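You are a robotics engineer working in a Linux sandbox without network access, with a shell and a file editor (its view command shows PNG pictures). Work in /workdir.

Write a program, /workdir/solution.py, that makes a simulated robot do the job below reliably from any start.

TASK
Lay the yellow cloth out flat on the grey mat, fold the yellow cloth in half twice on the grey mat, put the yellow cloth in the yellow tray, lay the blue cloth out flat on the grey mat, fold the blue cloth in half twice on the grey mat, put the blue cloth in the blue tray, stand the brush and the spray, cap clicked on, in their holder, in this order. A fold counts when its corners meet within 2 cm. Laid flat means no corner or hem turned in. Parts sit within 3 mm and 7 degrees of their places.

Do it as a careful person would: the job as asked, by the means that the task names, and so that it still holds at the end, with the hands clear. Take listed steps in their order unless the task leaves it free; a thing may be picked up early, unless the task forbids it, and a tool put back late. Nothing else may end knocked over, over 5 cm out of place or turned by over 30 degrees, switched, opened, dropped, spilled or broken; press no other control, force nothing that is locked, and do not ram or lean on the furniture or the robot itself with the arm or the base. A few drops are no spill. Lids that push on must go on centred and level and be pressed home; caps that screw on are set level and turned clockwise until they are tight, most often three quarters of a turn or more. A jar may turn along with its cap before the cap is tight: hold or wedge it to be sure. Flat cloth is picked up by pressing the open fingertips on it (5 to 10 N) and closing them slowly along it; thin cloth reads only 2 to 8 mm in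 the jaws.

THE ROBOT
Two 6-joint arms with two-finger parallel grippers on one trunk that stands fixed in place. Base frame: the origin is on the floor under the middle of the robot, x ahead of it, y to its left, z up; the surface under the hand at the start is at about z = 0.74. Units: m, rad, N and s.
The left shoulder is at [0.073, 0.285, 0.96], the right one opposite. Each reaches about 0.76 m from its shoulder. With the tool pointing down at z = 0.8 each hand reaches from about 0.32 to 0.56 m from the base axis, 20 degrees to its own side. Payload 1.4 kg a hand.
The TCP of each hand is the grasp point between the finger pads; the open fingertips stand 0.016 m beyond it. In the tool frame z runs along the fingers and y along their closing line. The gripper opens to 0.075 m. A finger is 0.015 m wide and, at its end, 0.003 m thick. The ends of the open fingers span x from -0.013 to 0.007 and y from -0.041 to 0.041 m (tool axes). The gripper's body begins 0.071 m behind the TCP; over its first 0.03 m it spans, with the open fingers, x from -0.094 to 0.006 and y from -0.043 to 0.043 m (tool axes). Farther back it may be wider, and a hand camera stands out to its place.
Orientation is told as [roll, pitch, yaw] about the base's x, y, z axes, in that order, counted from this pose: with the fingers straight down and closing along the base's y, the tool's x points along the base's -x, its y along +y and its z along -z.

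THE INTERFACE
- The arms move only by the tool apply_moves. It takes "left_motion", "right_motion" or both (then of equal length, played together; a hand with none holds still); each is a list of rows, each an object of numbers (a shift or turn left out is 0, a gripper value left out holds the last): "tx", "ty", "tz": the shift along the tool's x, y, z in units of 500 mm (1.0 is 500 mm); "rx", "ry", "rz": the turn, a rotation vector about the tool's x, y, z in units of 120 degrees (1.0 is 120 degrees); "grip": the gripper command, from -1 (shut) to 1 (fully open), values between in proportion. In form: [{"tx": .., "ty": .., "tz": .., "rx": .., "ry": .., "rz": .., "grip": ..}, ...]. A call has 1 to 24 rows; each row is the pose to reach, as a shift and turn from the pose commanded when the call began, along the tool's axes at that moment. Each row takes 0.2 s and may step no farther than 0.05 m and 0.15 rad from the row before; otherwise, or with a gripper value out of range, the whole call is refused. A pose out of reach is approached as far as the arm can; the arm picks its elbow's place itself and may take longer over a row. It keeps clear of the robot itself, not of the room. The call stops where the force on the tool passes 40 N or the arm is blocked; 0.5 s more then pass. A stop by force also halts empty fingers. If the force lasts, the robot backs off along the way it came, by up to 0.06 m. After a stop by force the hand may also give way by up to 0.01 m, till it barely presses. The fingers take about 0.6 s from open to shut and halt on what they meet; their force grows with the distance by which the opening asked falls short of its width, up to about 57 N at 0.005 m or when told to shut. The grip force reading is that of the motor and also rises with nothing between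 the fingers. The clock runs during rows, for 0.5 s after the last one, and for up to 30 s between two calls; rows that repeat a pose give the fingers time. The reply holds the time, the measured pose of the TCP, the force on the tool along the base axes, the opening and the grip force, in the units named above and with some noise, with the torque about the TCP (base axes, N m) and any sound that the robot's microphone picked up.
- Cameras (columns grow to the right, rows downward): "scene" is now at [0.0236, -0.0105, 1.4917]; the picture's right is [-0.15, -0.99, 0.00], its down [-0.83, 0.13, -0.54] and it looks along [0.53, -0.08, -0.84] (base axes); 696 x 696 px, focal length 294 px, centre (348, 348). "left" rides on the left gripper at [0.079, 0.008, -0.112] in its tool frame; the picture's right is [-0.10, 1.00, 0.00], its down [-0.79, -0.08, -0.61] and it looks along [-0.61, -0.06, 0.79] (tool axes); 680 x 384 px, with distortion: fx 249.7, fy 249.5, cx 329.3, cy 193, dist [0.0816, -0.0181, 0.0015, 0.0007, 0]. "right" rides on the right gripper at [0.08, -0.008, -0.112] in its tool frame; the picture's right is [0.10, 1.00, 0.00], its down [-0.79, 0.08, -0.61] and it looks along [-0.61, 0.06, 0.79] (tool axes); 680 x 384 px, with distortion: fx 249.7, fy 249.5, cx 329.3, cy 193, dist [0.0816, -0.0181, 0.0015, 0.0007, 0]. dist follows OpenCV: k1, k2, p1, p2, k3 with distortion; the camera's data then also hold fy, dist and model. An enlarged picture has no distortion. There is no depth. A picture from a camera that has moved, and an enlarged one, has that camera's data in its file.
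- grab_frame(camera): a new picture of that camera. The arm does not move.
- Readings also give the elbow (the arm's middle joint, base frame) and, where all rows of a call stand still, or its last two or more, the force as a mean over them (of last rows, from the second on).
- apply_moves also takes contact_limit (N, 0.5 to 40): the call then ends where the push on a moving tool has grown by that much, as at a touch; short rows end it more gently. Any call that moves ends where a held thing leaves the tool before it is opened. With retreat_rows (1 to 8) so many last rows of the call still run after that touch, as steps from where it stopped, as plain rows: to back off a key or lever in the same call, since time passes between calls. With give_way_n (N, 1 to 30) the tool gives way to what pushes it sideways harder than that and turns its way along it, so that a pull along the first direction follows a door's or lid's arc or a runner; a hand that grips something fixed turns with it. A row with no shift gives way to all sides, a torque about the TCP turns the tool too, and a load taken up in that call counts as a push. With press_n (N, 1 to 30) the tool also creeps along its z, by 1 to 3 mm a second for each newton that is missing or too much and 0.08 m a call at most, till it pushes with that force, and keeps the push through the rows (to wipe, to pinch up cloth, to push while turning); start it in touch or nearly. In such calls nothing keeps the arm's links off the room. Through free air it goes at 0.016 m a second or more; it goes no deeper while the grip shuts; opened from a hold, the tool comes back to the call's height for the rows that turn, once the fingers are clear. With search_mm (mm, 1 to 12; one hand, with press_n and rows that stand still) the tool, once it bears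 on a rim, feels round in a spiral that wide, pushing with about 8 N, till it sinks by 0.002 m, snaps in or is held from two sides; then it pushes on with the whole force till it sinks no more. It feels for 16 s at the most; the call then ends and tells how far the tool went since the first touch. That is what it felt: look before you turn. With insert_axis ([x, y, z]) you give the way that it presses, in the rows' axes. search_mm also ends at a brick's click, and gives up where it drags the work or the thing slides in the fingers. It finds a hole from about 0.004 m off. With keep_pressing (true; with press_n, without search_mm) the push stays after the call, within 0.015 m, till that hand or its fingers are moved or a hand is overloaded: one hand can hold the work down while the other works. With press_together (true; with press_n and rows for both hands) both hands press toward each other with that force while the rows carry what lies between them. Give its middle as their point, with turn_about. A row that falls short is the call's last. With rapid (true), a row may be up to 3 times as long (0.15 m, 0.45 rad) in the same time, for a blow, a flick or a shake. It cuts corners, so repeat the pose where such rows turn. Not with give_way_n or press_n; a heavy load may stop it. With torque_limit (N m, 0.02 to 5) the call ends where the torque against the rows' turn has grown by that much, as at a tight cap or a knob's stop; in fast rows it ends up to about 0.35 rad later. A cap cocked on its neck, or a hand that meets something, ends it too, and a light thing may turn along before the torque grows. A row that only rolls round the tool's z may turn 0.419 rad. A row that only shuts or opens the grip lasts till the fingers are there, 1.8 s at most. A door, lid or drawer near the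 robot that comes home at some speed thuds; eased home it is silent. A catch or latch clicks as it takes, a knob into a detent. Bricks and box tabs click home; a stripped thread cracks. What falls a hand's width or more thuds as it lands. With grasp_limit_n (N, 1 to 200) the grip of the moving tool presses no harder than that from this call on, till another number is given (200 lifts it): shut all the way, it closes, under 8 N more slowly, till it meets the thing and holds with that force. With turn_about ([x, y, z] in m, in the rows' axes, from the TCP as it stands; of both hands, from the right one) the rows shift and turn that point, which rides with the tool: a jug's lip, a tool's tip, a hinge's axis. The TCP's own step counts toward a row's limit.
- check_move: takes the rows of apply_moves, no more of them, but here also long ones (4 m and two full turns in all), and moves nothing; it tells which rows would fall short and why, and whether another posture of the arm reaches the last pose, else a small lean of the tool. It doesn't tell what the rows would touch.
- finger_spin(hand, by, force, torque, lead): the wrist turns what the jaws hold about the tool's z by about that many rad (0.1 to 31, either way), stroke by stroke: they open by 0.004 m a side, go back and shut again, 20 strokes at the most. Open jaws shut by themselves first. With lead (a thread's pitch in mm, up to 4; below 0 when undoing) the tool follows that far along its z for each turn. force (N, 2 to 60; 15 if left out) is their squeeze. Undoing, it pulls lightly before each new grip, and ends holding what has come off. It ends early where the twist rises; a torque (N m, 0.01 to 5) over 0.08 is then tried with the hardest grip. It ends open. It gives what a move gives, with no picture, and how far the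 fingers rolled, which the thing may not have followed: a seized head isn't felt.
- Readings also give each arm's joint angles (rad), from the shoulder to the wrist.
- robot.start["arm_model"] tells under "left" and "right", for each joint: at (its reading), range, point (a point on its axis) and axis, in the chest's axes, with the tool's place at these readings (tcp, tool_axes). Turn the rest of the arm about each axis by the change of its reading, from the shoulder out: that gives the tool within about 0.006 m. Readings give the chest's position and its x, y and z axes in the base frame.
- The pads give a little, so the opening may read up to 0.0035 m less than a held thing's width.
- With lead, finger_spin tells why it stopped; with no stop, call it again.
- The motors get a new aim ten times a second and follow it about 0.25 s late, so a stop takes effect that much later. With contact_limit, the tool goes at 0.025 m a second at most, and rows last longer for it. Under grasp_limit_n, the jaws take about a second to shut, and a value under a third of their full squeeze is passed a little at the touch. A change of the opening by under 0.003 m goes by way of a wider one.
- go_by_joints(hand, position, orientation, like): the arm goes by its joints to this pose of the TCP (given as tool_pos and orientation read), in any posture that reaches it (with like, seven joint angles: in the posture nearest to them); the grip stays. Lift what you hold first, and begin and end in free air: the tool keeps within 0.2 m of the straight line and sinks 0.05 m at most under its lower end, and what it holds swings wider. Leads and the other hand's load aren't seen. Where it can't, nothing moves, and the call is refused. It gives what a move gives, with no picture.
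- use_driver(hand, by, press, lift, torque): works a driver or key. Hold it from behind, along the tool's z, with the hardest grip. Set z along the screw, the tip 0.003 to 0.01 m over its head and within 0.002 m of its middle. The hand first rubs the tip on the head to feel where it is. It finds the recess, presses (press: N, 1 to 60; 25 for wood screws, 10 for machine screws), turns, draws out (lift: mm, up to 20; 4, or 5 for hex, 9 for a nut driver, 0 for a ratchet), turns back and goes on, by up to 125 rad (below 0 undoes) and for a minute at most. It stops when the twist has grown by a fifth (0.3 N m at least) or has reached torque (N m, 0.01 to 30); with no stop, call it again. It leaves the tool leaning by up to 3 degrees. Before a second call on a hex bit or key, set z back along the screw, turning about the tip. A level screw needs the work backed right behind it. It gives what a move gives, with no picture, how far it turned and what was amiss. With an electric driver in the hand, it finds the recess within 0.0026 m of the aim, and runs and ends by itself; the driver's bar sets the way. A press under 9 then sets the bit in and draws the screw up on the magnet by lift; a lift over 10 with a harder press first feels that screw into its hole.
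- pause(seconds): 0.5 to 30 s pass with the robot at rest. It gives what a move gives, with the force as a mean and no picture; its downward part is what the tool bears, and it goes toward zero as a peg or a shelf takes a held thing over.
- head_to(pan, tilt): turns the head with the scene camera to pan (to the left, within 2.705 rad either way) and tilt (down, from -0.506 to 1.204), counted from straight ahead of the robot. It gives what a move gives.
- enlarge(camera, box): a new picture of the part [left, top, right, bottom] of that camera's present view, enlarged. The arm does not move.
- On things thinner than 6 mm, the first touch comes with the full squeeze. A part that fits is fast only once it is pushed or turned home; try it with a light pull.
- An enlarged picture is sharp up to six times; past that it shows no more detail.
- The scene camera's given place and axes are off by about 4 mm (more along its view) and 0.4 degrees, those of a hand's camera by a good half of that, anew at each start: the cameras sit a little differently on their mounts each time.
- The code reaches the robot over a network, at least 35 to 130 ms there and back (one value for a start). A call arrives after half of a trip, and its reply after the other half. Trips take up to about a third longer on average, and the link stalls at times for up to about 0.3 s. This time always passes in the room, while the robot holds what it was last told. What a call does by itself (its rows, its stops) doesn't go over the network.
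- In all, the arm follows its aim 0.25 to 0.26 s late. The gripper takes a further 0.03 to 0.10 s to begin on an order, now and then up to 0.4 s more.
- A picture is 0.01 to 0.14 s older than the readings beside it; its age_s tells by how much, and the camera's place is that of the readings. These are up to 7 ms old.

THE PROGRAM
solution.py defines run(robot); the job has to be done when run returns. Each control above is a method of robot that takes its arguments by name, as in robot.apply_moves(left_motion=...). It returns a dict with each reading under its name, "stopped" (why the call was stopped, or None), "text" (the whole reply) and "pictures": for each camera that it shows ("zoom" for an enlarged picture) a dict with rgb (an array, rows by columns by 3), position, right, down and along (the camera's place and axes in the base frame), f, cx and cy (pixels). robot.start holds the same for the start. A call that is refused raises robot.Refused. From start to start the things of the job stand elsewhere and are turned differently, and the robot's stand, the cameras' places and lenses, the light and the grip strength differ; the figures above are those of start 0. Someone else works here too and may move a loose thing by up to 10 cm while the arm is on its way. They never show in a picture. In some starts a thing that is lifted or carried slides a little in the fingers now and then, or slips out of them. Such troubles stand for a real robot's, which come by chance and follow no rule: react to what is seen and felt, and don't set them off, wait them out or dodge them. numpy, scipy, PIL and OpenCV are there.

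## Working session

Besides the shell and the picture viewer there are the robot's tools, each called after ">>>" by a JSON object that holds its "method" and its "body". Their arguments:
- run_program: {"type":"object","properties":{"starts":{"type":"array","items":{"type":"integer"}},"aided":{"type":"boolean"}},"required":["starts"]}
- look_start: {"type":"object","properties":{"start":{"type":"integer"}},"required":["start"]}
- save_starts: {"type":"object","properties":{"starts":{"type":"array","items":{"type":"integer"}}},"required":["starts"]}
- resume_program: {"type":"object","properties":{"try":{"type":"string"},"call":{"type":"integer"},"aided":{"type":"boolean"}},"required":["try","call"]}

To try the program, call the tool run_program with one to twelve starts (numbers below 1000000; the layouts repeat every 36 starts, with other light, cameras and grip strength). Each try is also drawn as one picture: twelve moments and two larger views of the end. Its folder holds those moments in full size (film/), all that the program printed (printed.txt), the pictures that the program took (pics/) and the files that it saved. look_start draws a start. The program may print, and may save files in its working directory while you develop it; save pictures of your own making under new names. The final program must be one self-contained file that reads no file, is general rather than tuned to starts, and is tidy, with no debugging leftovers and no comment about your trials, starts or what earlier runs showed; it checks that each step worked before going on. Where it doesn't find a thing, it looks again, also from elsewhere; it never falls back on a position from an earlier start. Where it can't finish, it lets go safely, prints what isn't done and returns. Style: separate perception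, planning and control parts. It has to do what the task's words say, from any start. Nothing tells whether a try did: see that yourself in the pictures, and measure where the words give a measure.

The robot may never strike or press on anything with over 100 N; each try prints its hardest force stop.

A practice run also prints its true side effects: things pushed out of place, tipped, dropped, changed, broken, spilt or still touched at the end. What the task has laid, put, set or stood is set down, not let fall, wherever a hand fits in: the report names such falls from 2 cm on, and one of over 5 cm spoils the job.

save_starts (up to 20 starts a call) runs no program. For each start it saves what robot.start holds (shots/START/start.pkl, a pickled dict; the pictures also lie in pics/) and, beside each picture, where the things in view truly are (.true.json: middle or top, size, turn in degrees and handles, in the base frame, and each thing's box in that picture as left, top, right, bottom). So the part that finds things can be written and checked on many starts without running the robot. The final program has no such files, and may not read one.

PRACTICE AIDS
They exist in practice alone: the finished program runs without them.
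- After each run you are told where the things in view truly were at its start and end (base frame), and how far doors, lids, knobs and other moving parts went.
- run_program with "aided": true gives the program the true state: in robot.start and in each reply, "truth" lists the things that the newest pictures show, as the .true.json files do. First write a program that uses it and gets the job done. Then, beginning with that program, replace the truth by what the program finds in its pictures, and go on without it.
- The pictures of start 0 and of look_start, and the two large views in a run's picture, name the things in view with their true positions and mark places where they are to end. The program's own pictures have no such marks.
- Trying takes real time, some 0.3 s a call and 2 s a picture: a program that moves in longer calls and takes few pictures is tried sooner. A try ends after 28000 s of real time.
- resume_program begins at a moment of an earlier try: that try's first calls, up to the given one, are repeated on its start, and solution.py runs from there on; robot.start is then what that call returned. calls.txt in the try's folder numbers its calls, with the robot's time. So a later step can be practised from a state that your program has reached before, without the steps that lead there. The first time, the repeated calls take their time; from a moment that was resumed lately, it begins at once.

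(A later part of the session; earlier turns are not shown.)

```bash
cd /workdir && cat src/40_plan.py src/50_control.py src/60_setup.py src/90_job.py
```

```text
# ----------------------------------------------------------------------------
# Planning: the room, and hand poses in it
# ----------------------------------------------------------------------------

JOINT_MARGINS = (0.12, 0.04)  # the usual one, and the least
ARM_GAP, ROOM_GAP = 0.02, 0.012
AIR_GAP = 0.032  # between hands that carry the cloth
MOST_LEAN, MOST_ROLL = 0.7, 0.62
PINCH_OPENING, NARROW_OPENING = 0.05, 0.042
SKIM_OPENING = 0.032  # of a pinch that takes the top layer alone


class Room:
    """Both arms and what they must keep clear of."""

    PLATE = np.array([0.203, 0.447, 0.008])  # the plate under the arms: front edge, half width, half thickness
    PLATE_HEIGHT, ARM_FOOT = 0.88, 0.07
    LEFT_LIMIT = 0.475  # of the work space, from the mat's middle

    def __init__(self, arms, mat):
        self.arms, self.mat = arms, mat
        self.things, self.trays = {}, {}
        self.joint_margin = JOINT_MARGINS[0]

    def plan(self, planner, *arguments):
        """What a planner finds in this room, if need be with the joints close to their ends."""
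        for self.joint_margin in JOINT_MARGINS:
            plan = planner(self, *arguments)
            if plan:
                break
        self.joint_margin = JOINT_MARGINS[0]
        return plan

    def gap(self, hand, pose, opening=PINCH_OPENING, ignore=()):
        """The least room between this arm and anything but the other arm."""
        arm = self.arms[hand]
        balls = arm.balls(pose, opening)
        x, y, z, radius = balls.T
        beyond = np.maximum(np.c_[x, abs(y), abs(z - self.PLATE_HEIGHT)] - self.PLATE, 0)
        foot = np.hypot(np.hypot(x - arm.base[0], y - arm.base[1]), np.maximum(z - 1.0, 0)) - self.ARM_FOOT
        gaps = [(np.linalg.norm(beyond, axis=1) - radius).min(), (foot - radius).min(),
                (self.mat.middle[1] + self.LEFT_LIMIT - y - radius).min(),
                (z - radius - TABLE)[len(FINGER_BALLS):].min()]
        low = balls[z - radius < TABLE + 0.12]
        return min(gaps + [clearance(low, thing) for name, thing in self.things.items() if name not in ignore and len(low)])

    def allows(self, hand, *poses, least=ROOM_GAP, **options):
        return all(self.arms[hand].margin(pose) > self.joint_margin and self.gap(hand, pose, **options) > least
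                   for pose in poses)

    def arm_balls(self, hand, pose, opening=PINCH_OPENING):
        """The arm where it truly is, and where the robot takes it to be."""
        arm = self.arms[hand]
        both = np.array([arm.balls(pose, opening), arm.balls(arm.reading_for(pose), opening)])
        both[:, len(FINGER_BALLS) + len(HAND_BALLS):, 3] += 0.007
        return both

    def apart(self, poses, least=ARM_GAP):
        return len(poses) < 2 or min(map(clearance, *(self.arm_balls(hand, poses[hand]) for hand in HANDS))) > least

    def swing_is_free(self, starts, ends):
        """Whether the arms can turn their joints evenly from these poses to those."""
        joints = {hand: np.linspace(self.arms[hand].joints(starts[hand]), self.arms[hand].joints(ends[hand]), 14)
                  for hand in ends}
        for k in range(12, 0, -1):
            poses = {hand: self.arms[hand].chain(joints[hand][k])[0] for hand in ends}
            if not self.apart(poses, 0.01) or any(self.gap(hand, pose) < 0.006 for hand, pose in poses.items()):
                return False
        return True

    def way_in(self, poses):
        """Poses to pass between the parking places and these, or None."""
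        parked = {hand: parking_pose(hand) for hand in poses}
        if self.swing_is_free(parked, poses):
            return []
        for rise, aside, ahead in itertools.product((0.07, 0.14, 0.2), (0.0, 0.05), (0.0, 0.05)):
            via = {hand: self.raised(hand, pose, [ahead, SIDE[hand] * aside, rise]) for hand, pose in poses.items()}
            if all(via.values()) and self.swing_is_free(via, poses) and self.swing_is_free(parked, via):
                return [via]
        return None

    def raised(self, hand, pose, shift, **options):
        """The fingertips shifted so, with the hand tilted outward as far as the arm needs; or None."""
        outward = unit(pose.p[:2] - self.arms[hand].base[:2])
        poses = (tip_pose(pose.tip + shift, tilted(tilt * outward) @ pose.R) for tilt in np.arange(0, 0.9, 0.05))
        return next((pose for pose in poses if self.allows(hand, pose, **options)), None)


def rim_balls(tray):
    return np.array([[*at(place, TRAY_RIM - 0.002), -0.003] for place in resampled(tray.place(SQUARE * TRAY_HALF), 0.012)])


def column_balls(place, radius, height):
    return np.array([[*at(place, z), radius] for z in np.arange(height - radius / 2, 0, -radius)])


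def parking_pose(hand):
    return Pose(np.array([0.33, 0.29 if hand == "left" else -0.34, 1.14]), tool_axes(0.0, 0.75))


def tilted(tilt):
    """The turn that makes downward fingers point toward tilt, by the angle that is its length."""
    return rot(np.r_[-left_of(tilt), 0.0])


@dataclass
class Pinch:
    """Where and how a hand sets its open fingertips on the table."""
    place: np.ndarray
    yaw: float
    lean: float
    opening: float = PINCH_OPENING
    anchor: float = 0.0  # 1 or -1: the finger on that side of the tool's y stays put as the jaws close
    roll: float = 0.0  # lifts the finger on the tool's +y side

    def pose(self, height=0.0, width=None):
        """The hand's pose, so high above the table, when the jaws have closed to this width."""
        width = self.opening if width is None else width
        place = self.place + (self.opening - width) / 2 * self.drift
        axes = rot(np.r_[self.roll * along(self.yaw), 0.0]) @ tool_axes(self.yaw, self.lean)
        return tip_pose(at(place, height + 0.005 * abs(np.sin(self.lean)) + width / 2 * abs(np.sin(self.roll))), axes)

    @property
    def drift(self):
        """The way that the hand goes as the jaws close."""
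        return self.anchor * left_of(along(self.yaw))


@dataclass
class Hold:
    """Where a hand holds cloth in the air; tilt is the level direction of its fingers, times the angle."""
    point: np.ndarray
    yaw: float
    tilt: np.ndarray

    def pose(self):
        return tip_pose(self.point, tilted(self.tilt) @ tool_axes(self.yaw))


def azimuth(room, hand, place):
    return heading(place[:2] - room.arms[hand].base[:2])


def own_turn(room, hand, place, yaw):
    """The same direction, counted within half a turn of the arm's own."""
    return azimuth(room, hand, place) + wrap(yaw - azimuth(room, hand, place))


def reachable_hold(room, hand, point, yaw, tilt=(0.0, 0.0)):
    """The hold nearest to the wished one that the arm can take, or None."""
    bearing = azimuth(room, hand, point)
    yaw = float(np.clip(yaw, bearing - 1.8, bearing + 1.8))
    for more in sorted(np.arange(-0.6, 1.3, 0.1), key=abs):
        hold = Hold(point, yaw, np.asarray(tilt) + more * along(bearing))
        if room.allows(hand, hold.pose()):
            return hold
    return None


def pair_of_holds(room, points, yaws, tilts):
    """Holds for both hands near the wished tilts, but leaning apart as far as it takes; or None."""
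    line = unit(points["left"][:2] - points["right"][:2])
    spreads = [spread * line for spread in np.arange(0.0, 0.9, 0.15)] + [np.array([0.0, spread]) for spread in (0.2, 0.4, 0.6)]
    for spread, outward in sorted(itertools.product(spreads, (0.0, 0.3, 0.6)), key=lambda pair: norm(np.r_[pair])):
        holds = {}
        for hand in HANDS:
            tilt = tilts[hand] - SIDE[hand] * spread + outward * along(azimuth(room, hand, points[hand]))
            tilt = (tilt @ line) * line + np.clip(tilt @ left_of(line), -MOST_ROLL, MOST_ROLL) * left_of(line)
            holds[hand] = reachable_hold(room, hand, points[hand], yaws[hand], tilt)
        if all(holds.values()) and room.apart({hand: hold.pose() for hand, hold in holds.items()}, AIR_GAP):
            return holds
        if not all(holds.values()) and not spread.any():
            break
    return None


def leaning_pinches(room, hand, places, yaw, **options):
    """For each lean at which the hand can set its fingertips down at all these places, those pinches; best first."""
    leans = sorted(np.arange(-0.4, MOST_LEAN + 0.01, 0.1), key=lambda lean: abs(lean - 0.12))
    rows = ([Pinch(place, own_turn(room, hand, places[0], yaw), lean, **options) for place in places] for lean in leans)
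    return [row for row in rows if room.allows(hand, *(pinch.pose() for pinch in row), row[-1].pose(0.04))]


def pinch_place(cloth, target, yaw, opening=PINCH_OPENING, inset=0.002):
    """The place nearest to the target at which both fingertips stand on the cloth, or None."""
    places = Grid(target, 0.05, 0.002).points()[..., :2].reshape(-1, 2)
    feet = turned(SQUARE * [0.005, opening / 2 + 0.002], yaw)
    places = places[cloth.grid.look_up(cloth.depth, places[:, None] + feet).min(1) >= inset]
    return places[np.linalg.norm(places - target, axis=1).argmin()] if len(places) else None


def pinch_options(room, hand, cloth, target, yaws, yaw_cost, opening=PINCH_OPENING):
    """The pinches near a point of the cloth that the hand can take, each with its cost, the cheapest first."""
    options = []
    for yaw in yaws:
        place = pinch_place(cloth, target, yaw, opening)
        for pinch, in [] if place is None else leaning_pinches(room, hand, [place], yaw, opening=opening):
            options.append((yaw_cost(pinch.yaw) + 2 * (pinch.lean - 0.1) ** 2 + 20 * norm(place - target), pinch))
    return sorted(options, key=lambda option: option[0])


def pair_of_pinches(room, options, most=40):
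    """The cheapest pair among both hands' options that the arms can get to, and its cost; or None."""
    balls = {hand: [room.arm_balls(hand, pinch.pose(), pinch.opening) for _, pinch in options[hand][:most]] for hand in HANDS}
    pairs = sorted(itertools.product(*(range(len(balls[hand])) for hand in HANDS)),
                   key=lambda pair: options["left"][pair[0]][0] + options["right"][pair[1]][0])
    apart = ((left, right) for left, right in pairs
             if all(clearance(*both) > ARM_GAP for both in zip(balls["left"][left], balls["right"][right])))
    for left, right in itertools.islice(apart, 6):
        chosen = {"left": options["left"][left], "right": options["right"][right]}
        if room.way_in({hand: pinch.pose(0.04) for hand, (_, pinch) in chosen.items()}) is not None:
            return sum(cost for cost, _ in chosen.values()), {hand: pinch for hand, (_, pinch) in chosen.items()}
    return None



# ----------------------------------------------------------------------------
# Control: moves, cameras and touches
# ----------------------------------------------------------------------------

ROW_TIME, MAX_ROWS = 0.2, 24
FREE_GRIP = 200.0  # the grasp limit that is none


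def grip_value(opening):
    return float(np.clip(2 * opening / FULL_OPENING - 1, -1, 1))


class Motion:
    """Moves the hands between true poses, keeping track of what is commanded."""

    def __init__(self, robot):
        self.robot = robot
        self.reply = robot.start
        self.arms = {hand: Arm(hand) for hand in HANDS}
        self.command = {hand: self.reading(hand) for hand in HANDS}
        self.adrift = dict.fromkeys(HANDS, False)
        self.snaps = 0  # how many have been heard
        self.opening = {hand: FULL_OPENING if self.width(hand) > 0.07 else self.width(hand) for hand in HANDS}

    def call(self, name, **arguments):
        reply = getattr(self.robot, name)(**arguments)
        if "left_tool_pos" in reply:
            self.reply = reply
        self.snaps += bool(re.search("heard:.*(snap|click)", reply["text"]))
        return reply

    def reading(self, hand):
        turn = Rotation.from_euler("xyz", self.reply[hand + "_orientation"]).as_matrix()
        return Pose(np.array(self.reply[hand + "_tool_pos"], float), turn @ POINTING_DOWN)

    def pose(self, hand):
        return self.arms[hand].true_pose(self.reading(hand))

    def width(self, hand):
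        return self.reply[hand + "_gripper_width"]

    def squeeze(self, hand):
        return self.reply[hand + "_gripper_force"]

    def force(self, hand):
        return np.array(self.reply[hand + "_force"], float)

    def _rows(self, hand, steps):
        start, rows = self.command[hand], []
        for pose, opening in steps:
            shift = start.R.T @ (pose.p - start.p) / 0.5
            turn = rot_vector(start.R.T @ pose.R) / np.radians(120)
            values = map(float, (*shift, *turn, grip_value(opening)))
            rows.append(dict(zip(("tx", "ty", "tz", "rx", "ry", "rz", "grip"), values)))
        return rows

    def _short_rows(self, rows, scale):
        """The rows cut up so that none steps too far, each with the number of the row that it came from."""
        last, result = self.command, []
        for number, row in enumerate(rows):
            poses = {hand: self.arms[hand].within_reach(pose) for hand, (pose, _) in row.items()}
            count = 1 + int(max(max(norm(pose.p - last[hand].p) / 0.049, norm(rot_vector(last[hand].R.T @ pose.R)) / 0.147)
                                for hand, pose in poses.items()) / scale)
            result += [(number, {hand: (last[hand].towards(pose, (k + 1) / count), row[hand][1]) for hand, pose in poses.items()})
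                       for k in range(count)]
            last = poses
        return result

    def play(self, steps, persist=False, **options):
        """Run rows of (commanded pose, opening) per hand. Returns why they ended early, or None.

        With persist they go on after a row that falls short or in which the jaws come up empty.
        """
        rows = [{hand: way[min(k, len(way) - 1)] for hand, way in steps.items()} for k in range(max(map(len, steps.values())))]
        while rows:
            short = self._short_rows(rows, 3 if options.get("rapid") else 1)
            numbers, part = zip(*short[:MAX_ROWS])
            reply = self.call("apply_moves", **{hand + "_motion": self._rows(hand, [row[hand] for row in part])
                                                for hand in steps}, **options)
            cut = reply["stopped"] or " ".join(f"{key} {reply[key]}" for key in reply if "out of reach" in key)
            row = re.search(r"row (\d+)", cut)
            done = int(np.clip(int(row.group(1)), 1, len(part))) if row else len(part)
            for hand in steps:
                self.command[hand], self.opening[hand] = part[done - 1][hand]
            for hand in HANDS:
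                if reply["stopped"] or f"{hand} hand" in cut:
                    only_turned = not reply["stopped"] and all(float(way) < 0.002 for way in re.findall(r"short by ([\d.]+) m", cut) or [1])
                    self.command[hand] = Pose((self.command[hand] if only_turned else self.reading(hand)).p, self.reading(hand).R)
                    self.adrift[hand] |= not reply["stopped"]
            if cut and not (persist and ("out of reach" in cut or "left the tool" in cut)):
                return cut
            rows = rows[numbers[done - 1] + 1:] if cut else [row for _, row in short[MAX_ROWS:]]
        return None

    def resume_command(self, hand):
        """In free air, command the pose anew if a row has fallen short or the hand is far from it."""
        if self.adrift[hand] or norm(self.lead(hand).p) > 0.025:
            command = self.command[hand]
            angles = Rotation.from_matrix(command.R @ POINTING_DOWN).as_euler("xyz")
            try:
                self.call("go_by_joints", hand=hand, position=command.p.tolist(), orientation=angles.tolist(),
                          like=list(self.reply[hand + "_joint angles"]))
                self.adrift[hand] = False
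            except self.robot.Refused:
                pass

    def steps(self, ways, speed, openings=None, leads=None):
        """Rows through the true poses in ways, all hands passing theirs together."""
        rows = {hand: [] for hand in ways}
        last, passed = dict(self.command), {hand: self.reading(hand) for hand in ways}
        for poses in zip(*ways.values()):
            aims = {hand: self.arms[hand].reading_for(pose) for hand, pose in zip(ways, poses)}
            goal = {hand: aim.led(leads[hand]) if leads else self.arms[hand].overcoming(passed[hand], aim)
                    for hand, aim in aims.items()}
            passed = aims
            count = max(max(norm(goal[hand].p - last[hand].p) / (speed * ROW_TIME),
                            norm(rot_vector(last[hand].R.T @ goal[hand].R)) / 0.14) for hand in ways)
            count = max(1, int(np.ceil(count)))
            for hand in ways:
                opening = (openings or {}).get(hand, self.opening[hand])
                rows[hand] += [(last[hand].towards(goal[hand], (k + 1) / count), opening) for k in range(count)]
            last.update(goal)
        return rows

    def move(self, ways, speed=0.22, openings=None, leads=None, **options):
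        return self.play(self.steps(ways, speed, openings, leads), **options)

    def travel(self, ways, openings=None, **options):
        """Go through these true poses in free air, turning the joints evenly."""
        rows = {hand: [] for hand in ways}
        last = {hand: self.arms[hand].joints(self.command[hand]) for hand in ways}
        for poses in zip(*ways.values()):
            goal = {hand: self.arms[hand].joints(self.arms[hand].reading_for(pose)) for hand, pose in zip(ways, poses)}
            for count in itertools.count(1):
                part = {hand: [self.arms[hand].chain(q)[0] for q in np.linspace(last[hand], goal[hand], count + 1)]
                        for hand in ways}
                if all(norm(b.p - a.p) < 0.06 and norm(rot_vector(a.R.T @ b.R)) < 0.24
                       for way in part.values() for a, b in zip(way, way[1:])):
                    break
            for hand in ways:
                rows[hand] += [(pose, (openings or {}).get(hand, self.opening[hand])) for pose in part[hand][1:]]
            last = goal
        for hand, way in rows.items():
            (end, opening), before = way.pop(), way[-1][0] if way else self.command[hand]
            way += [(before.towards(end, share), opening) for share in (0.55, 0.85, 1.0, 1.0)]
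        return self.play(rows, rapid=True, **options)

    def lead(self, hand):
        """How far the command is ahead of the reading."""
        command, reading = self.command[hand], self.reading(hand)
        return Pose(command.p - reading.p, command.R @ reading.R.T)

    def press(self, poses, force):
        """From just above, press down at these true poses. Returns the leads that keep the push."""
        lags = {hand: self.lead(hand) for hand in poses}
        leads = {hand: lags[hand].led(self.arms[hand].give(pose, -force * UP)) for hand, pose in poses.items()}
        rows = self.steps({hand: [pose] for hand, pose in poses.items()}, 0.1, leads=lags)
        for hand, pose in poses.items():
            touch, opening = rows[hand][-1]
            push = self.arms[hand].reading_for(pose).led(leads[hand])
            rows[hand] += [(touch, opening), (push, opening)]
        self.play(rows)
        return leads

    def settle(self, goals, reach=0.0015, turn=0.006, tries=4):
        """Push the commands on until the hands, which trail them, stand at these true poses."""
        goals = {hand: self.arms[hand].reading_for(pose) for hand, pose in goals.items()}
        for _ in range(tries):
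            steps = {}
            for hand, goal in goals.items():
                arm, now = self.arms[hand], self.reading(hand)
                if norm(goal.tip - now.tip) > reach or norm(rot_vector(goal.R @ now.R.T)) > turn:
                    q, aimed = arm.joints(now), arm.joints(self.command[hand])
                    error = np.clip(arm.joints(goal) - q, -0.03, 0.03)
                    lead = np.sign(error) * np.clip(np.sign(error) * (aimed - q), 0.6 * arm.LAG, 3 * arm.LAG)
                    aim = arm.chain(np.where(abs(error) > min(0.0012, reach), q + error + lead, aimed))[0]
                    steps[hand] = [(aim, self.opening[hand])]
            if not steps:
                return None
            cut = self.play(steps)
            if cut:
                return cut
        return None

    def grip(self, openings, rows=1, **options):
        """Take the jaws to these openings evenly, with the hands standing still."""
        return self.play({hand: [(self.command[hand], self.opening[hand] + (goal - self.opening[hand]) * (k + 1) / rows)
                                 for k in range(rows)] for hand, goal in openings.items()}, **options)


class Cameras:
    """Takes pictures and gives them their cameras' true poses."""

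    def __init__(self, motion):
        self.motion = motion
        self.correction = Pose(np.zeros(3), np.eye(3))
        self.wide, self.head = {}, None

    def _take(self, camera, name, **arguments):
        reply = self.motion.call(name, camera=camera, **arguments)
        view = View(next(iter(reply["pictures"].values())))
        if camera == "scene":
            view.pose = Pose(view.told.p + self.correction.p, self.correction.R @ view.told.R)
        else:
            view.pose = self.motion.arms[camera].true_camera(self.motion.reading(camera), view.told)
        return view

    def whole(self, camera):
        self.wide[camera] = self._take(camera, "grab_frame")
        return self.wide[camera]

    def enlarged(self, camera, box):
        return self._take(camera, "enlarge", box=[int(round(v)) for v in box])

    def scene(self, places, border=0.0, height=0.0):
        """An enlarged scene picture that holds these places on the table."""
        wide = self.wide["scene"]
        corners = [at(place + border * corner, z) for place in np.atleast_2d(places)
                   for corner in SQUARE for z in (0.0, height)]
        pixels = wide.project(corners)
        size = len(wide.rgb)
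        half = float(np.clip(np.ptp(pixels, axis=0).max() / 2, size / 12, size / 2))
        middle = np.clip((pixels.min(0) + pixels.max(0)) / 2, half, size - half)
        return self.enlarged("scene", [*(middle - half), *(middle + half)])

    def glance(self, find):
        """Turn the head this way and that until find(view) gives something, and turn it back."""
        pan, tilt = self.head
        for more_pan, more_tilt in ((0.0, 0.0), (0.4, -0.1), (-0.4, -0.1)):
            self.motion.call("head_to", pan=pan + more_pan, tilt=tilt + more_tilt)
            found = find(self.enlarged("scene", [140, 140, 556, 556]))
            if found:
                break
        self.motion.call("head_to", pan=pan, tilt=tilt)
        return found

    def close_up(self, hand, points):
        """An enlarged picture from a hand that holds these points."""
        wide = self.whole(hand)
        pixels, size = wide.project(points), np.array(wide.rgb.shape[1::-1])
        half = size / 2 * np.clip((np.ptp(pixels, axis=0) / size).max(), 0.25, 0.7)
        middle = np.clip((pixels.min(0) + pixels.max(0)) / 2, half, size - half)
        return self.enlarged(hand, [*(middle - half), *(middle + half)])


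def by_hand(way):
    """A list of poses per hand, from a list of steps that each give every hand's pose."""
    return {hand: [step[hand] for step in way] for hand in way[0]}


class Hands:
    """Takes the hands between their parking places and the work."""

    def __init__(self, motion, cameras, room):
        self.motion, self.cameras, self.room = motion, cameras, room

    def approach(self, poses, openings=None):
        """Whether the hands got from their parking places to these poses."""
        via = self.room.way_in(poses)
        if via is None: DBG(' APPROACH no way')  #DEV
        if via is None or self.motion.travel(by_hand(via + [poses]), openings, persist=True):
            return False
        for hand in poses:
            self.motion.resume_command(hand)
        if any(norm(self.motion.pose(hand).tip - pose.tip) > 0.02 for hand, pose in poses.items()): DBG(' APPROACH off', [((self.motion.pose(hand).tip - pose.tip) * 1e3).round() for hand, pose in poses.items()])  #DEV
        return all(norm(self.motion.pose(hand).tip - pose.tip) < 0.035 for hand, pose in poses.items())

    def park(self, hands, rise=0.0):
        motion, poses = self.motion, {hand: self.motion.pose(hand) for hand in hands}
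        if rise:
            poses = {hand: self.room.raised(hand, pose, rise * UP) or pose.moved(rise * UP) for hand, pose in poses.items()}
            motion.move(by_hand([poses]), speed=0.15, persist=True)
        parked, via = {hand: parking_pose(hand) for hand in hands}, self.room.way_in(poses)
        if via is None and len(hands) > 1:
            for hand in sorted(hands, key=lambda hand: poses[hand].p[0]):
                self.park([hand])
            return
        motion.travel(by_hand((via or []) + [parked]), persist=True)
        for hand in hands:
            motion.resume_command(hand)

    def stand_down(self):
        """Set down whatever a hand still holds, and park both."""
        for hand in HANDS:
            if self.motion.opening[hand] == 0:
                pose = self.motion.pose(hand)
                if self.motion.width(hand) > 0.0005:
                    self.motion.move({hand: [pose.moved((TABLE + 0.01 - pose.tip[2]) * UP)]}, speed=0.05, contact_limit=6)
                self.motion.grip({hand: PINCH_OPENING})
            if norm(self.motion.pose(hand).p - parking_pose(hand).p) > 0.03:
                self.park([hand], 0.06)


def sighting_poses(arm, mat):
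    """Hand poses of varied posture from which the camera sees most of the mat."""
    wishes = [(-0.16, 0.08, 0.20, 0.1, 0.15), (-0.08, 0.07, 0.15, 1.3, 0.15), (-0.05, 0.10, 0.13, 0.7, 0.45),
              (-0.14, -0.04, 0.16, 0.0, 0.35), (-0.02, 0.00, 0.13, 1.0, 0.10), (-0.12, 0.02, 0.21, 0.6, 0.20),
              (-0.10, 0.13, 0.14, 0.9, 0.05)]
    poses = []
    for x, y, height, yaw, lean in wishes:
        point = at(mat.place([x, y * arm.side]), height)
        point[0] = max(point[0], 0.26)
        options = (Pose(point, tool_axes(-arm.side * yaw, lean + more)) for more in np.arange(0, 0.5, 0.05))
        poses += list(itertools.islice((pose for pose in options if arm.margin(pose) > 0.15), 1))
    return poses


def set_up(motion, cameras):
    """Clear the view, find the mat and calibrate the scene camera and both arms against it."""
    motion.move({hand: [parking_pose(hand)] for hand in HANDS}, openings=dict.fromkeys(HANDS, FULL_OPENING))
    for pan, tilt in ((-0.1, 1.0), (0.1, 0.9), (-0.3, 0.9)):
        motion.call("head_to", pan=pan, tilt=tilt)
        mat = find_mat(cameras.whole("scene"))
        view = mat and cameras.scene(mat.middle, MAT_HALF + 0.04)
        fit = mat and fit_camera_to_mat(view, mat, (25, 12, 5, 3))
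        if fit:
            break
    else:
        raise Failed("the mat was not found")
    cameras.head = pan, tilt
    shift = (view.told.p - fit[0].p) * [1, 1, 0]
    mat.middle = mat.middle + shift[:2]
    cameras.correction = Pose(fit[0].p + shift - view.told.p, fit[0].R @ view.told.R.T)
    cameras.wide["scene"].pose = fit[0].moved(shift)
    for hand in HANDS:
        arm, sightings = motion.arms[hand], []
        fingertips = fingertip_gaps(cameras.enlarged(hand, [250, 120, 420, 216]), motion.reading(hand),
                                    motion.width(hand))
        for pose in sighting_poses(arm, mat):
            motion.travel({hand: [pose]})
            view = cameras.whole(hand)
            fit = fit_camera_to_mat(view, mat, (32, 15, 6, 3), gripper_shadow(view))
            if fit:
                sightings.append(Sighting(motion.reading(hand), view.told, *fit))
                arm.errors = fit_arm_errors(arm, sightings, fingertips)
        DBG(hand, len(sightings), 'sightings, last err', fit and np.degrees(rot_vector(fit[0].R @ view.pose.R.T)).round(2), fit and ((fit[0].p - view.pose.p) * 1e3).round(1), bool(fingertips))
        if len(sightings) < 3:
            raise Failed(f"the {hand} camera does not see the mat")
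        motion.travel({hand: [parking_pose(hand)]})
    return mat


# ----------------------------------------------------------------------------
# The whole job
# ----------------------------------------------------------------------------

STEPS = ("lay flat, fold twice and stow the yellow cloth", "lay flat, fold twice and stow the blue cloth",
         "stand the brush in the holder", "click the cap on the spray", "stand the spray in the holder")


def do_steps(motion, cameras, room):
    """Work through the steps, yielding after each."""
    items = ItemJob(motion, cameras, room)
    cloths = [ClothJob(motion, cameras, room, colour, side) for colour, side in (("yellow", 1), ("blue", -1))]
    for cloth in cloths:
        cloth.find_tray()
    for cloth in cloths:
        items.look()
        yield cloth.do()
    yield items.stand_in_holder(BRUSH)
    yield items.put_cap_on()
    for kind in (SPRAY, BRUSH):
        items.stand_in_holder(kind)
    yield items.put_cap_on()


def run(robot):
    motion = Motion(robot)
    cameras, room, done = Cameras(motion), None, 0
    try:
        room = Room(motion.arms, set_up(motion, cameras))
        for _ in do_steps(motion, cameras, room):
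            print("Done:", STEPS[done])
            done += 1
    except (Failed, robot.Refused) as reason:
        if room:
            Hands(motion, cameras, room).stand_down()
        print(f"Stopped: {reason}.\nNot done:", "; ".join(STEPS[done:]))
```

```bash
cd /workdir && cat dev/dbg.py dev/e33.py dev/fake2.py dev/ed.py build.py; cat dev/hist.py; cat dev/f2.py
```

```text
import pickle as _pk, time as _time, os as _os
np.set_printoptions(precision=4, suppress=True, linewidth=200)
_T0 = _time.time()
def DBG(*a):
    with open('log.txt', 'a') as f: print(*a, file=f)
_N = [0]
def SAVE(name, obj):
    _N[0] += 1
    if isinstance(obj, np.ndarray):
        cv2.imwrite(f'd{_N[0]:03d}_{name}.jpg', obj[..., ::-1] if obj.ndim == 3 else obj, [1, 92])
    else:
        d = {k: ((v.p, v.R) if isinstance(v, Pose) else v) for k, v in obj.__dict__.items()}
        _pk.dump(d, open(f'd{_N[0]:03d}_{name}.pk', 'wb'))
def LOAD(f):
    v = View.__new__(View); d = _pk.load(open(f, 'rb'))
    v.__dict__.update({k: (Pose(*x) if isinstance(x, tuple) else x) for k, x in d.items()}); return v
_call = Motion.call
_CALLS = [0]
def _logged(self, name, **k):
    t0 = self.reply['time_s']; r = _call(self, name, **k); _CALLS[0] += 1
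    n = len(k.get('left_motion', k.get('right_motion', [])))
    with open('texts.txt', 'a') as f: print(f'#{_CALLS[0]} {name} rows={n} dt={r.get("time_s", t0) - t0:.1f}', ' | '.join(l for l in r['text'].split('\n') if not any(w in l for w in ('elbow', 'chest', 'torque:', 'head pan', 'orientation'))) if name == 'apply_moves' else '', file=f)
    cut = r.get('stopped') or next((key + ' ' + str(r[key]) for key in r if 'out of reach' in key), None)
    extra = [l for l in r['text'].split('\n') if ('sound' in l or 'leant' in l or 'heard' in l)]
    if cut or extra: DBG('   !', _CALLS[0], name, cut, extra)
    if 'truth' in r: self.truth = {**getattr(self, 'truth', {}), **{t['name']: t for t in r['truth']}}
    return r
Motion.call = _logged
def NOW(m): return f"[#{_CALLS[0]} t={m.reply['time_s']} real={_time.time()-_T0:.0f}]"
def DRAW(cloth, marks=(), scale=2):
    im = cv2.resize(cloth.top, None, fx=scale, fy=scale, interpolation=cv2.INTER_CUBIC)
    P = lambda p: tuple(int(v) for v in np.round((cloth.grid.pixel(p) + 0.5) * scale - 0.5))
    for c in cloth.corners:
        col = (255, 0, 0) if c.quality > 0.3 else (255, 255, 255)
        cv2.circle(im, P(c.place), 4, col, 1)
        cv2.putText(im, f'{c.quality:.2f}', P(c.place + 0.012 * c.inward), 0, 0.5, col, 1)
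    for p in marks: cv2.drawMarker(im, P(p), (255, 0, 255), 1, 12, 2)
    cv2.putText(im, f'A={cloth.area*1e4:.0f}', (2, im.shape[0] - 5), 0, 0.6, (0, 255, 0), 1)
    n = max(im.shape[:2] + (330 * scale,)); out = np.zeros((n, n, 3), np.uint8); out[:im.shape[0], :im.shape[1]] = im
    return out
def STATE(m, hs=('right',)):
    def tipz(h): p = m.pose(h); return round(((p.tip[2] - TABLE) - 0.005 * abs(p.R[2, 0])) * 1e3, 1)
    return ' | '.join(f"{h[0]} {m.pose(h).tip[:2].round(3)} z={tipz(h)} tilt={np.degrees(m.pose(h).R[2,1]):.1f} w={m.width(h)*1e3:.1f} g={m.reply[h+'_gripper_force']:.0f} F={m.force(h).round(0)}" for h in hs) + f" t={m.reply['time_s']} #{_CALLS[0]}"
_NAMES = {'brush': 'dust brush', 'spray': 'screen spray', 'cap': 'spray cap'}
def TRUTH(hand, b):
    T = getattr(hand.motion, 'truth', {}); t = T.get(_NAMES[b.kind.name])
    if not t or 'grey mat' not in T: return (b.foot - [0, 0, TABLE]).round(4).tolist()
    c = np.array(t['centre']) + np.r_[hand.room.mat.middle - T['grey mat']['top'][:2], 0]
    return f"err{((b.foot + b.axis * t['size'][2] / 2 - c) * 1e3).round(1).tolist()} tilt{t.get('tilt')}"
def SIGHT(hand, view, body, seen, tag='sight'):
    im = view.rgb.copy()
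    for b, col in ((body, (0, 255, 0)), (seen, (255, 0, 255))):
        for p in view.project(silhouette(b.kind, b.foot, b.axis, view.pose.p)) if b else (): cv2.circle(im, tuple(np.round(np.clip(p, -9, 999)).astype(int).tolist()), 2, col, -1)
    SAVE(f'{tag}_{body.kind.name}', im); SAVE(f'{tag}_{body.kind.name}', view)
    DBG(' ', tag, body.kind.name, 'expected', TRUTH(hand, body), 'seen', seen and (((seen.foot - body.foot) * 1e3).round(1).tolist(), TRUTH(hand, seen), round(float(likeness(view, item_mask(view, body.kind.colour), body.kind, seen.foot, seen.axis)), 2)))

PHOTOS = {'keep': (), 'air': False}
def SNAP(hands, hs, label):
    if label not in PHOTOS['keep']: return
    ims = []
    for h in hs:
        im = cv2.resize(hands.cameras.enlarged(h, [235, 75, 435, 188]).rgb, (400, 226), interpolation=cv2.INTER_AREA); im = np.clip(im.astype(np.float32) ** 0.8 * 3.3, 0, 255).astype(np.uint8)
        cv2.putText(im, f'{h[0]} {label} w={hands.motion.width(h)*1e3:.1f}', (3, 216), 0, 0.55, (255, 0, 255), 2); ims.append(im)
    SAVE('snap_' + label, np.vstack(ims))
def AIR(hands):
    if PHOTOS['air']: SAVE('air', hands.cameras.scene([hands.motion.pose(h).tip[:2] for h in HANDS], 0.05, 0.10).rgb)
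def SEEN(job, name):
    cl, q = job.cloth, job.quad
    if cl is None: DBG('SEEN', name, None); return
    SAVE(name, cl.view); SAVE(name, DRAW(cl, q.corners))
    tips = [round(max((c.square for c in cl.corners if norm(c.place - k) < 0.016), default=0.0), 1) for k in q.corners]
    DBG('SEEN', job.colour, name, f'd{_N[0]:03d} A={cl.area*1e4:.0f} len', (q.lengths * 1e3).round().astype(int).tolist(), 'cgap', (q.corner_gaps * 1e3).round().astype(int).tolist(), 'hgap', int(q.hem_gaps.max() * 1e3), 'tips', tips, 'over', round(overhang(job.room.mat, cl.outline) * 1e3), NOW(job.hands.motion))
def RESUMED(robot):
    """Motion, cameras and room at a resumed moment, with the start's calibration cached."""
    no = int(_os.getcwd().split('start')[-1].split('_')[0]); m = Motion(robot); c = Cameras(m); f = f'/workdir/cal/{no}.pk'
    if m.reply['time_s'] > 1:
        for h in HANDS: m.adrift[h] = True; m.resume_command(h)
    if _os.path.exists(f) and m.reply['time_s'] > 1:
        d = _pk.load(open(f, 'rb')); c.head = d['head']; c.correction = Pose(*d['corr']); mat = Square(*d['mat'])
        for h in HANDS: m.arms[h].errors = d[h]
        m.move({h: [parking_pose(h)] for h in HANDS})
        m.call('head_to', pan=c.head[0], tilt=c.head[1]); c.whole('scene')
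    else:
        mat = set_up(m, c); d = dict(head=c.head, corr=(c.correction.p, c.correction.R), mat=(mat.middle, mat.yaw), **{h: m.arms[h].errors for h in HANDS})
        _pk.dump(d, open('cal.pk', 'wb'))
    DBG(_os.getcwd(), mat, NOW(m))
    return m, c, Room(m.arms, mat)
def FILM(hands, label, hs=HANDS, box=(170, 0, 510, 192)):
    ims = []
    for h in hs:
        im = cv2.resize(hands.cameras.enlarged(h, box).rgb, (510, 288), interpolation=cv2.INTER_AREA); im = np.clip(im.astype(np.float32) ** 0.8 * 3.3, 0, 255).astype(np.uint8)[::-1, ::-1].copy()
        cv2.putText(im, f'{h[0]} {label} z={(hands.motion.pose(h).tip[2]-TABLE)*1e3:.0f} w={hands.motion.width(h)*1e3:.1f}', (3, 280), 0, 0.6, (255, 0, 255), 2); ims.append(im)
    SAVE('film_' + label, np.vstack(ims))
def ZOOM(H, h, label, box=(215, 60, 455, 196), size=(420, 238)):
    im = cv2.resize(H.cameras.enlarged(h, box).rgb, size, interpolation=cv2.INTER_AREA); im = np.clip(im.astype(np.float32) ** 0.8 * 3.3, 0, 255).astype(np.uint8)[::-1, ::-1].copy()
    cv2.putText(im, f'{h[0]} {label} z={(H.motion.pose(h).tip[2]-TABLE)*1e3:.0f} w={H.motion.width(h)*1e3:.1f}', (3, size[1] - 8), 0, 0.55, (255, 0, 255), 2); return im
def SHEET(name, ims, cols=4):
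    ims = ims + [ims[0] * 0] * (-len(ims) % cols); SAVE(name, np.vstack([np.hstack(ims[k:k + cols]) for k in range(0, len(ims), cols)]))
def AFTER_DOWN(hand, held, find_place):
    if not PHOTOS.get('after'): return
    h = hand.look_at_held(held); T = getattr(hand.motion, 'truth', {})
    if held.kind is CAP and 'spray cap' in T and 'screen spray' in T: DBG('   TRUE cap-spray', ((np.array(T['spray cap']['centre']) - T['screen spray']['centre']) * 1e3).round(1), T['spray cap'].get('tilt'), T['screen spray'].get('tilt'))

def ARCH(H, h):
    v = H.cameras.enlarged(h, (170, 20, 510, 212)); SAVE('arch', v); SAVE('arch', v.rgb[::-1, ::-1].copy()); DBG(' arch', STATE(H.motion, HANDS))
LIMIT = 900
def CORNER(job, p, inward, label):
    H = job.hands; h = 'right' if job.side < 0 or label == 'open' else 'left'
    for hh, turn in itertools.product((h, 'left' if h == 'right' else 'right'), (0, -0.5, 0.5, -1.0, 1.0)):
        yaw = heading(inward) + turn
        hold = reachable_hold(job.room, hh, at(p + 0.02 * inward, 0.075), yaw, 0.35 * along(yaw))
        if hold and job.room.way_in({hh: hold.pose()}) is not None and H.approach({hh: hold.pose()}, {hh: 0.075}):
            SAVE('corner', ZOOM(H, hh, label, (130, 0, 550, 237), (760, 430))); H.park([hh]); break
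def DEV_HOOK(job):
    t = job.hands.motion.reply['time_s']
    if t > LIMIT - 80 * (job.state == LOOSE): raise Failed('time')
def run(robot):
    try:
        no = int(_os.getcwd().split('start')[-1].split('_')[0]); order = 'blue yellow items' if no % 2 else 'yellow blue items'
        m, c, room = RESUMED(robot); DBG(order); PHOTOS['after'] = True
        jobs = {cc: ClothJob(m, c, room, cc, s) for cc, s in (('yellow', 1), ('blue', -1))}
        for j in jobs.values(): j.find_tray()
        items = ItemJob(m, c, room)
        for what in order.split():
            try:
                if m.reply['time_s'] > LIMIT - 150: break
                if what == 'items':
                    for step in (lambda: items.stand_in_holder(BRUSH), items.put_cap_on, lambda: items.stand_in_holder(SPRAY)):
                        try: step(); DBG('STEP OK', NOW(m))
                        except Failed as e: DBG('FAILED', e)
                else:
                    j = jobs[what]; items.look(); j.do(); DBG('DONE', what, NOW(m))
                    way = unit(max((turned(cc, j.tray.yaw) for cc in SQUARE), key=lambda w: w @ (j.tray.middle - room.mat.place([-0.1, 0]))))
                    CORNER(j, j.tray.middle - 0.075 * way, way, 'stowed')
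            except Failed as e: DBG('FAILED', e); break
            except Exception:
                import traceback; DBG(traceback.format_exc()); Hands(m, c, room).stand_down(); break
    except Exception:
        import traceback; DBG(traceback.format_exc())
"""Dry run of the control code with a perfect fake robot."""
import sys,os; sys.path.insert(0,'/workdir/dev'); sys.argv=sys.argv[:1]
from fake import *
import S as _unused
import importlib; S=sys.modules['sol']
os.chdir('/tmp'); open('log.txt','w').close()
class F2(Fake):
    Refused=RuntimeError; thick=0.0015
    def reply(s):
        r=Fake.reply(s); r['text']='heard: snap'
        for h in S.HANDS: r[h+'_gripper_width']=max(s.w[h],s.thick); r[h+'_joint angles']=[0]*7
        return r
r=F2(); m=S.Motion(r); c=S.Cameras(m); mat=S.Square(np.array([0.433,0.01]),0.0); room=S.Room(m.arms,mat)
V=S.LOAD('/workdir/runs/022_start0/d001_items.pk'); c.scene=lambda *a,**k: V; c.close_up=lambda *a: V; c.whole=lambda *a: V
j=S.ItemJob(m,c,room); j.look(); print(j.bodies.keys(),j.holder)
for k in (S.BRUSH,S.CAP,S.SPRAY):
    r.thick=2*k.radius; b=j.bodies[k]
    print(k.name,j.bring(b,S.cap_seat(j.bodies[S.SPRAY]) if k is S.CAP else S.socket_seat(j.holder,k),j.collar_seen if k is S.CAP else lambda: j.socket_seen(k)),r.t)
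r.thick=0.032; j.make_room(j.bodies[S.SPRAY]); j.hand.stand_down(); r.thick=0.0015
for f in ('/workdir/runs/022_start18/d041_items.pk',):
    import glob; V=S.LOAD(sorted(glob.glob('/workdir/runs/022_start18/d*_items.pk'))[-1]); j.holder=None; j.look(); print(j.bodies)
V=S.LOAD('/workdir/runs/022_start0/d001_items.pk'); j.holder=None; j.look()
S.ARCH=lambda *a: None
from t_feas import synth,rect
cj=S.ClothJob(m,c,room,'yellow',1); cj.hands.undisturbed=lambda: True; cj.hands.has_all_layers=lambda *a: True; cj.tray=S.Square(mat.place([0.14,0.272]),0.0); room.trays['yellow']=cj.tray
cj.cloth,cj.quad=synth(rect(mat.middle,0.02,0.25,0.25)); cj.halve(); print('halved',r.t,cj.spine)
cj.cloth,cj.quad=synth(rect(mat.middle,S.heading(cj.spine),0.125,0.25)); cj.quarter(); print('quartered',r.t,cj.crease)
cj.cloth,cj.quad=synth(rect(mat.middle+[-0.04,0.05],S.heading(cj.crease),0.125,0.125)); cj.stow(); print('stowed',r.t,cj.last)
cj.cloth,cj.quad=synth(rect(mat.middle,0.02,0.25,0.25)); print(cj.mend_corner(0),cj.mend_corner(0),cj.stretch(),cj.hang(-9),r.t)
import re
def sub(f,a,b,n=1):
    s=open('/workdir/src/'+f).read(); assert s.count(a)>=1,(f,a); assert n==0 or s.count(a)==n,(f,a,s.count(a)); open('/workdir/src/'+f,'w').write(s.replace(a,b))
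def between(f,a,b,new):
    s=open('/workdir/src/'+f).read(); i=s.index(a); j=s.index(b,i) if b else len(s); open('/workdir/src/'+f,'w').write(s[:i]+new+s[j:])
"""build.py [experiment.py] | build.py final : concatenates src/ into solution.py (and dev/S.py for offline use)."""
import glob,sys,re
src=''.join(open(f).read() for f in sorted(glob.glob('/workdir/src/*.py')))
dbg=open('/workdir/dev/dbg.py').read()
open('/workdir/dev/S.py','w').write(src+dbg)
if len(sys.argv)>1 and sys.argv[1]=='final':
    out=''.join(l for l in src.splitlines(True) if not re.match(r'\s*(DBG|SAVE|SNAP|AIR|SIGHT)\(',l) and '#DEV' not in l).rstrip()+'\n'
else:
    out=src+dbg+''.join(open(f).read() for f in sys.argv[1:])
compile(out,'solution.py','exec')
open('/workdir/solution.py','w').write(out)
import sys,glob,re
for d in sorted(glob.glob(f'/workdir/runs/{sys.argv[1]}_start*'),key=lambda d:int(d.split('start')[1].split('_')[0])):
    out=[]
    for l in open(d+'/log.txt'):
        m=re.match(r'SEEN (\w+) (\w+) d(\d+) A=(\d+).*t=(\d+)',l)
        if m: out.append(f"{m[2][:11]}:{m[4]}")
        elif l.startswith('STATE') and l[6]!='0': out[-1]+='='+'LFHQS'[int(l[6])]
        elif l.startswith('FORCED'): out[-1]+='!'
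        elif l.startswith(('FAILED','DONE','Traceback')): out.append(l.strip()[:34])
        elif 'DISTURBED' in l: out.append('DIST')
        elif 'flaps' in l: out.append('<'+''.join(re.findall(r'flaps (\w)\w+ \[(.*?)\]',l)[0]).replace('.','')+'>')
        elif l.startswith('   !') and 'left the tool' not in l: out.append('{'+l[5:50].strip()+'}')
    print(d.split('start')[1],' '.join(out))
import sys,glob,re
for run in sys.argv[2:]:
  for f in sorted(glob.glob(f'runs/{run}_start*/log.txt')):
    L=open(f).read().split('\n'); on=False
    for l in L:
        if l.startswith(' '+sys.argv[1]+' '): on=True; out=[f.split('/')[1].replace('start',''), 'lean '+' '.join(re.findall(r'\], (-?[\d.]+)\)',l))]; n=0
        elif on:
            wg=' '.join(f'{w}/{g}' for w,g in re.findall(r'w=([\d.]+) g=(\d+)',l))
            if l.startswith(' landed'): out.append('z '+' '.join(re.findall(r'z=(-?[\d.]+)',l))+' F '+' '.join(x.split()[-1].strip('.') for x in re.findall(r'F=\[([^\]]*)\]',l)))
            if l.startswith(' closed'): out.append('C '+wg)
            if l.startswith(' flaps'): out.append(re.search(r'\[[^\]]*\]',l).group(0).replace('.','').replace('  ',' '))
            if l.startswith(' carried') and n<2: out.append('L '+wg); n+=1
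            if l.startswith('SEEN'): on=False; print(' | '.join(out), '=>', ' '.join(l.split()[4:]).split(' tips')[0].replace(',',''))
```

```bash
cd /workdir && ls runs/061_start77 | head -20; grep -n -B7 -A3 '! 257' runs/061_start72/log.txt | cut -c1-330; echo; grep -n -B5 -A2 '^   !' runs/061_start77/log.txt | grep -v 'left the tool' | cut -c1-400 | head -80
```

```text
cal.pk
calls.txt
d001_items.pk
d002_heap.pk
d003_heap.jpg
d004_drag.pk
d005_drag.jpg
d006_skim.pk
d007_skim.jpg
d008_hang.pk
d009_hang.jpg
d010_stretch.pk
d011_stretch.jpg
d012_corner_wipe.pk
d013_corner_wipe.jpg
d014_fold1.pk
d015_fold1.jpg
d016_arch.pk
d017_arch.jpg
d018_fold2.pk
113- closed r [0.461 0.018] z=2.9 tilt=1.7 w=0.0 g=44 F=[0. 0. 8.] t=371.5 #246
114- landed 12.0 r [0.467 0.018] z=1.5 tilt=-0.4 w=42.0 g=0 F=[-1. -1. 14.] t=378.1 #251 miss [[1.3, -0.2]]
115- closed r [0.459 0.02 ] z=1.2 tilt=1.9 w=1.8 g=57 F=[ 0.  0. 14.] t=380.6 #252
116- carried l [0.213 0.065] z=223.2 tilt=-0.2 w=1.8 g=57 F=[ 2. -3.  2.] | r [ 0.212 -0.059] z=228.1 tilt=-0.7 w=1.8 g=57 F=[4. 1. 2.] t=384.3 #253
117- carried l [0.213 0.076] z=224.6 tilt=0.1 w=1.8 g=57 F=[ 3. -3.  1.] | r [ 0.213 -0.072] z=227.2 tilt=-0.4 w=1.8 g=57 F=[-4. -4. -4.] t=385.5 #254
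118- carried l [0.213 0.088] z=223.0 tilt=-0.1 w=1.8 g=57 F=[-3.  4. -4.] | r [ 0.213 -0.083] z=228.9 tilt=-0.4 w=1.8 g=57 F=[-3. -4. -5.] t=386.4 #255
119- carried l [0.214 0.097] z=224.3 tilt=0.1 w=1.8 g=57 F=[ 0. -1.  1.] | r [ 0.213 -0.094] z=227.2 tilt=-0.6 w=1.8 g=57 F=[-1. -1. -2.] t=387.2 #256
120:   ! 257 apply_moves stopped in row 2 (left hand): the arm was blocked (arm near the other arm); the commanded pose is now the measured one ['the left forearm leant on something, up to 4 N']
121- carried l [0.216 0.093] z=226.1 tilt=0.3 w=1.8 g=57 F=[ 1. -2.  2.] | r [ 0.215 -0.09 ] z=227.9 tilt=-0.5 w=1.1 g=57 F=[1. 1. 2.] t=388.3 #257
122- gap [0.181 0.147 0.112]
123- carried l [0.418 0.097] z=58.4 tilt=0.2 w=2.1 g=57 F=[-5.  1.  0.] | r [ 0.417 -0.095] z=57.1 tilt=-0.1 w=1.5 g=57 F=[-5. -1.  1.] t=391.6 #258

171- hem [[0.499, -0.123], [0.509, 0.112]] 0.81 0.09 (np.float64(1.0), 1.0)
172- landed 7.0 l [0.474 0.104] z=0.9 tilt=-0.1 w=50.4 g=0 F=[-2.  2. 10.] | r [ 0.464 -0.109] z=1.8 tilt=0.2 w=50.0 g=0 F=[ 3.  2. 11.] t=500.6 #322 miss [[-0.2, -0.7], [-0.9, -0.8]]
173- closed l [0.475 0.106] z=1.2 tilt=-0.1 w=1.6 g=53 F=[ 0. -0.  9.] | r [ 0.468 -0.109] z=1.6 tilt=-0.4 w=10.1 g=49 F=[ 2.  1. 11.] t=503.9 #323
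174- carried l [0.164 0.113] z=226.9 tilt=-0.0 w=2.2 g=53 F=[ 2. -4.  2.] | r [ 0.164 -0.113] z=225.0 tilt=-0.3 w=10.0 g=49 F=[4. 4. 2.] t=507.4 #324
175- gap [0.225 0.228 0.232]
176:   ! 325 apply_moves right hand out of reach, approached as far as the arm can row 1 (row 1: the arm would meet the other arm; short by 0.011 m and 0.0 rad) ['the left forearm leant on something, up to 10 N']
177:   ! 326 apply_moves left hand out of reach, approached as far as the arm can row 1 (row 1: the arm would meet the other arm; short by 0.006 m and 0.0 rad) ['the left forearm leant on something, up to 10 N']
178:   ! 327 apply_moves left hand out of reach, approached as far as the arm can row 1 (row 1: the arm would meet the other arm; short by 0.024 m and 0.035 rad) ['the left forearm leant on something, up to 10 N']
179:   ! 328 apply_moves left hand out of reach, approached as far as the arm can row 1 (row 1: the arm would meet the other arm; short by 0.017 m and 0.017 rad) ['the right forearm leant on something, up to 11 N']
180:   ! 329 apply_moves left hand out of reach, approached as far as the arm can row 1 (row 1: the arm would meet the other arm; short by 0.023 m and 0.017 rad) ['the right forearm leant on something, up to 16 N']
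181:   ! 330 apply_moves None ['the left forearm leant on something, up to 10 N']
182- carried l [0.366 0.119] z=56.6 tilt=0.3 w=2.2 g=53 F=[-5.  2.  1.] | r [ 0.369 -0.108] z=59.9 tilt=-0.8 w=9.8 g=48 F=[-5. -3.  1.] t=513.8 #330
183- carried l [0.433 0.12 ] z=26.1 tilt=0.7 w=2.2 g=53 F=[-9.  2.  2.] | r [ 0.436 -0.108] z=28.8 tilt=-0.9 w=9.8 g=48 F=[-8. -3. -0.] t=515.2 #331
--
283- hem [[0.236, -0.003], [0.464, -0.044]] -0.3 inf None
284- hem [[0.478, -0.032], [0.519, 0.168]] -0.3 0.71 (np.float64(1.0), 1.0)
285- landed 7.0 l [0.48  0.147] z=2.2 tilt=-0.5 w=50.0 g=0 F=[-2.  2.  8.] | r [ 0.432 -0.027] z=1.7 tilt=0.1 w=49.9 g=0 F=[-4. -4. 11.] t=818.0 #523 miss [[-2.0, 0.1], [-2.3, -2.1]]
286- closed l [0.486 0.144] z=1.8 tilt=0.6 w=3.6 g=5 F=[-3.  1. 10.] | r [ 0.433 -0.027] z=1.7 tilt=0.1 w=2.2 g=52 F=[ 2.  2. 10.] t=821.1 #524
287- squeezed l [0.486 0.144] z=1.8 tilt=0.6 w=3.6 g=6 F=[-2.  1. 10.] | r [ 0.433 -0.027] z=1.6 tilt=0.1 w=2.2 g=53 F=[-0. -0. 11.] t=821.9 #525
288:   ! 526 apply_moves None ['the left forearm leant on something, up to 6 N']
289- carried l [0.168 0.098] z=228.7 tilt=0.4 w=1.8 g=53 F=[ 6. -4.  3.] | r [ 0.164 -0.1  ] z=230.2 tilt=-0.8 w=2.2 g=53 F=[0. 4. 2.] t=825.5 #526
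290- gap [0.195 0.214 0.232]
291:   ! 527 apply_moves None ['the right forearm leant on something, up to 5 N']
292- carried l [0.368 0.092] z=60.2 tilt=0.4 w=1.8 g=53 F=[-7.  1.  0.] | r [ 0.368 -0.095] z=59.4 tilt=-0.1 w=2.2 g=53 F=[-5. -1.  0.] t=828.8 #527
293- carried l [0.434 0.094] z=27.8 tilt=0.4 w=1.8 g=54 F=[-6.  3.  1.] | r [ 0.433 -0.095] z=27.9 tilt=0.0 w=2.2 g=53 F=[-6. -1.  1.] t=830.3 #528
```

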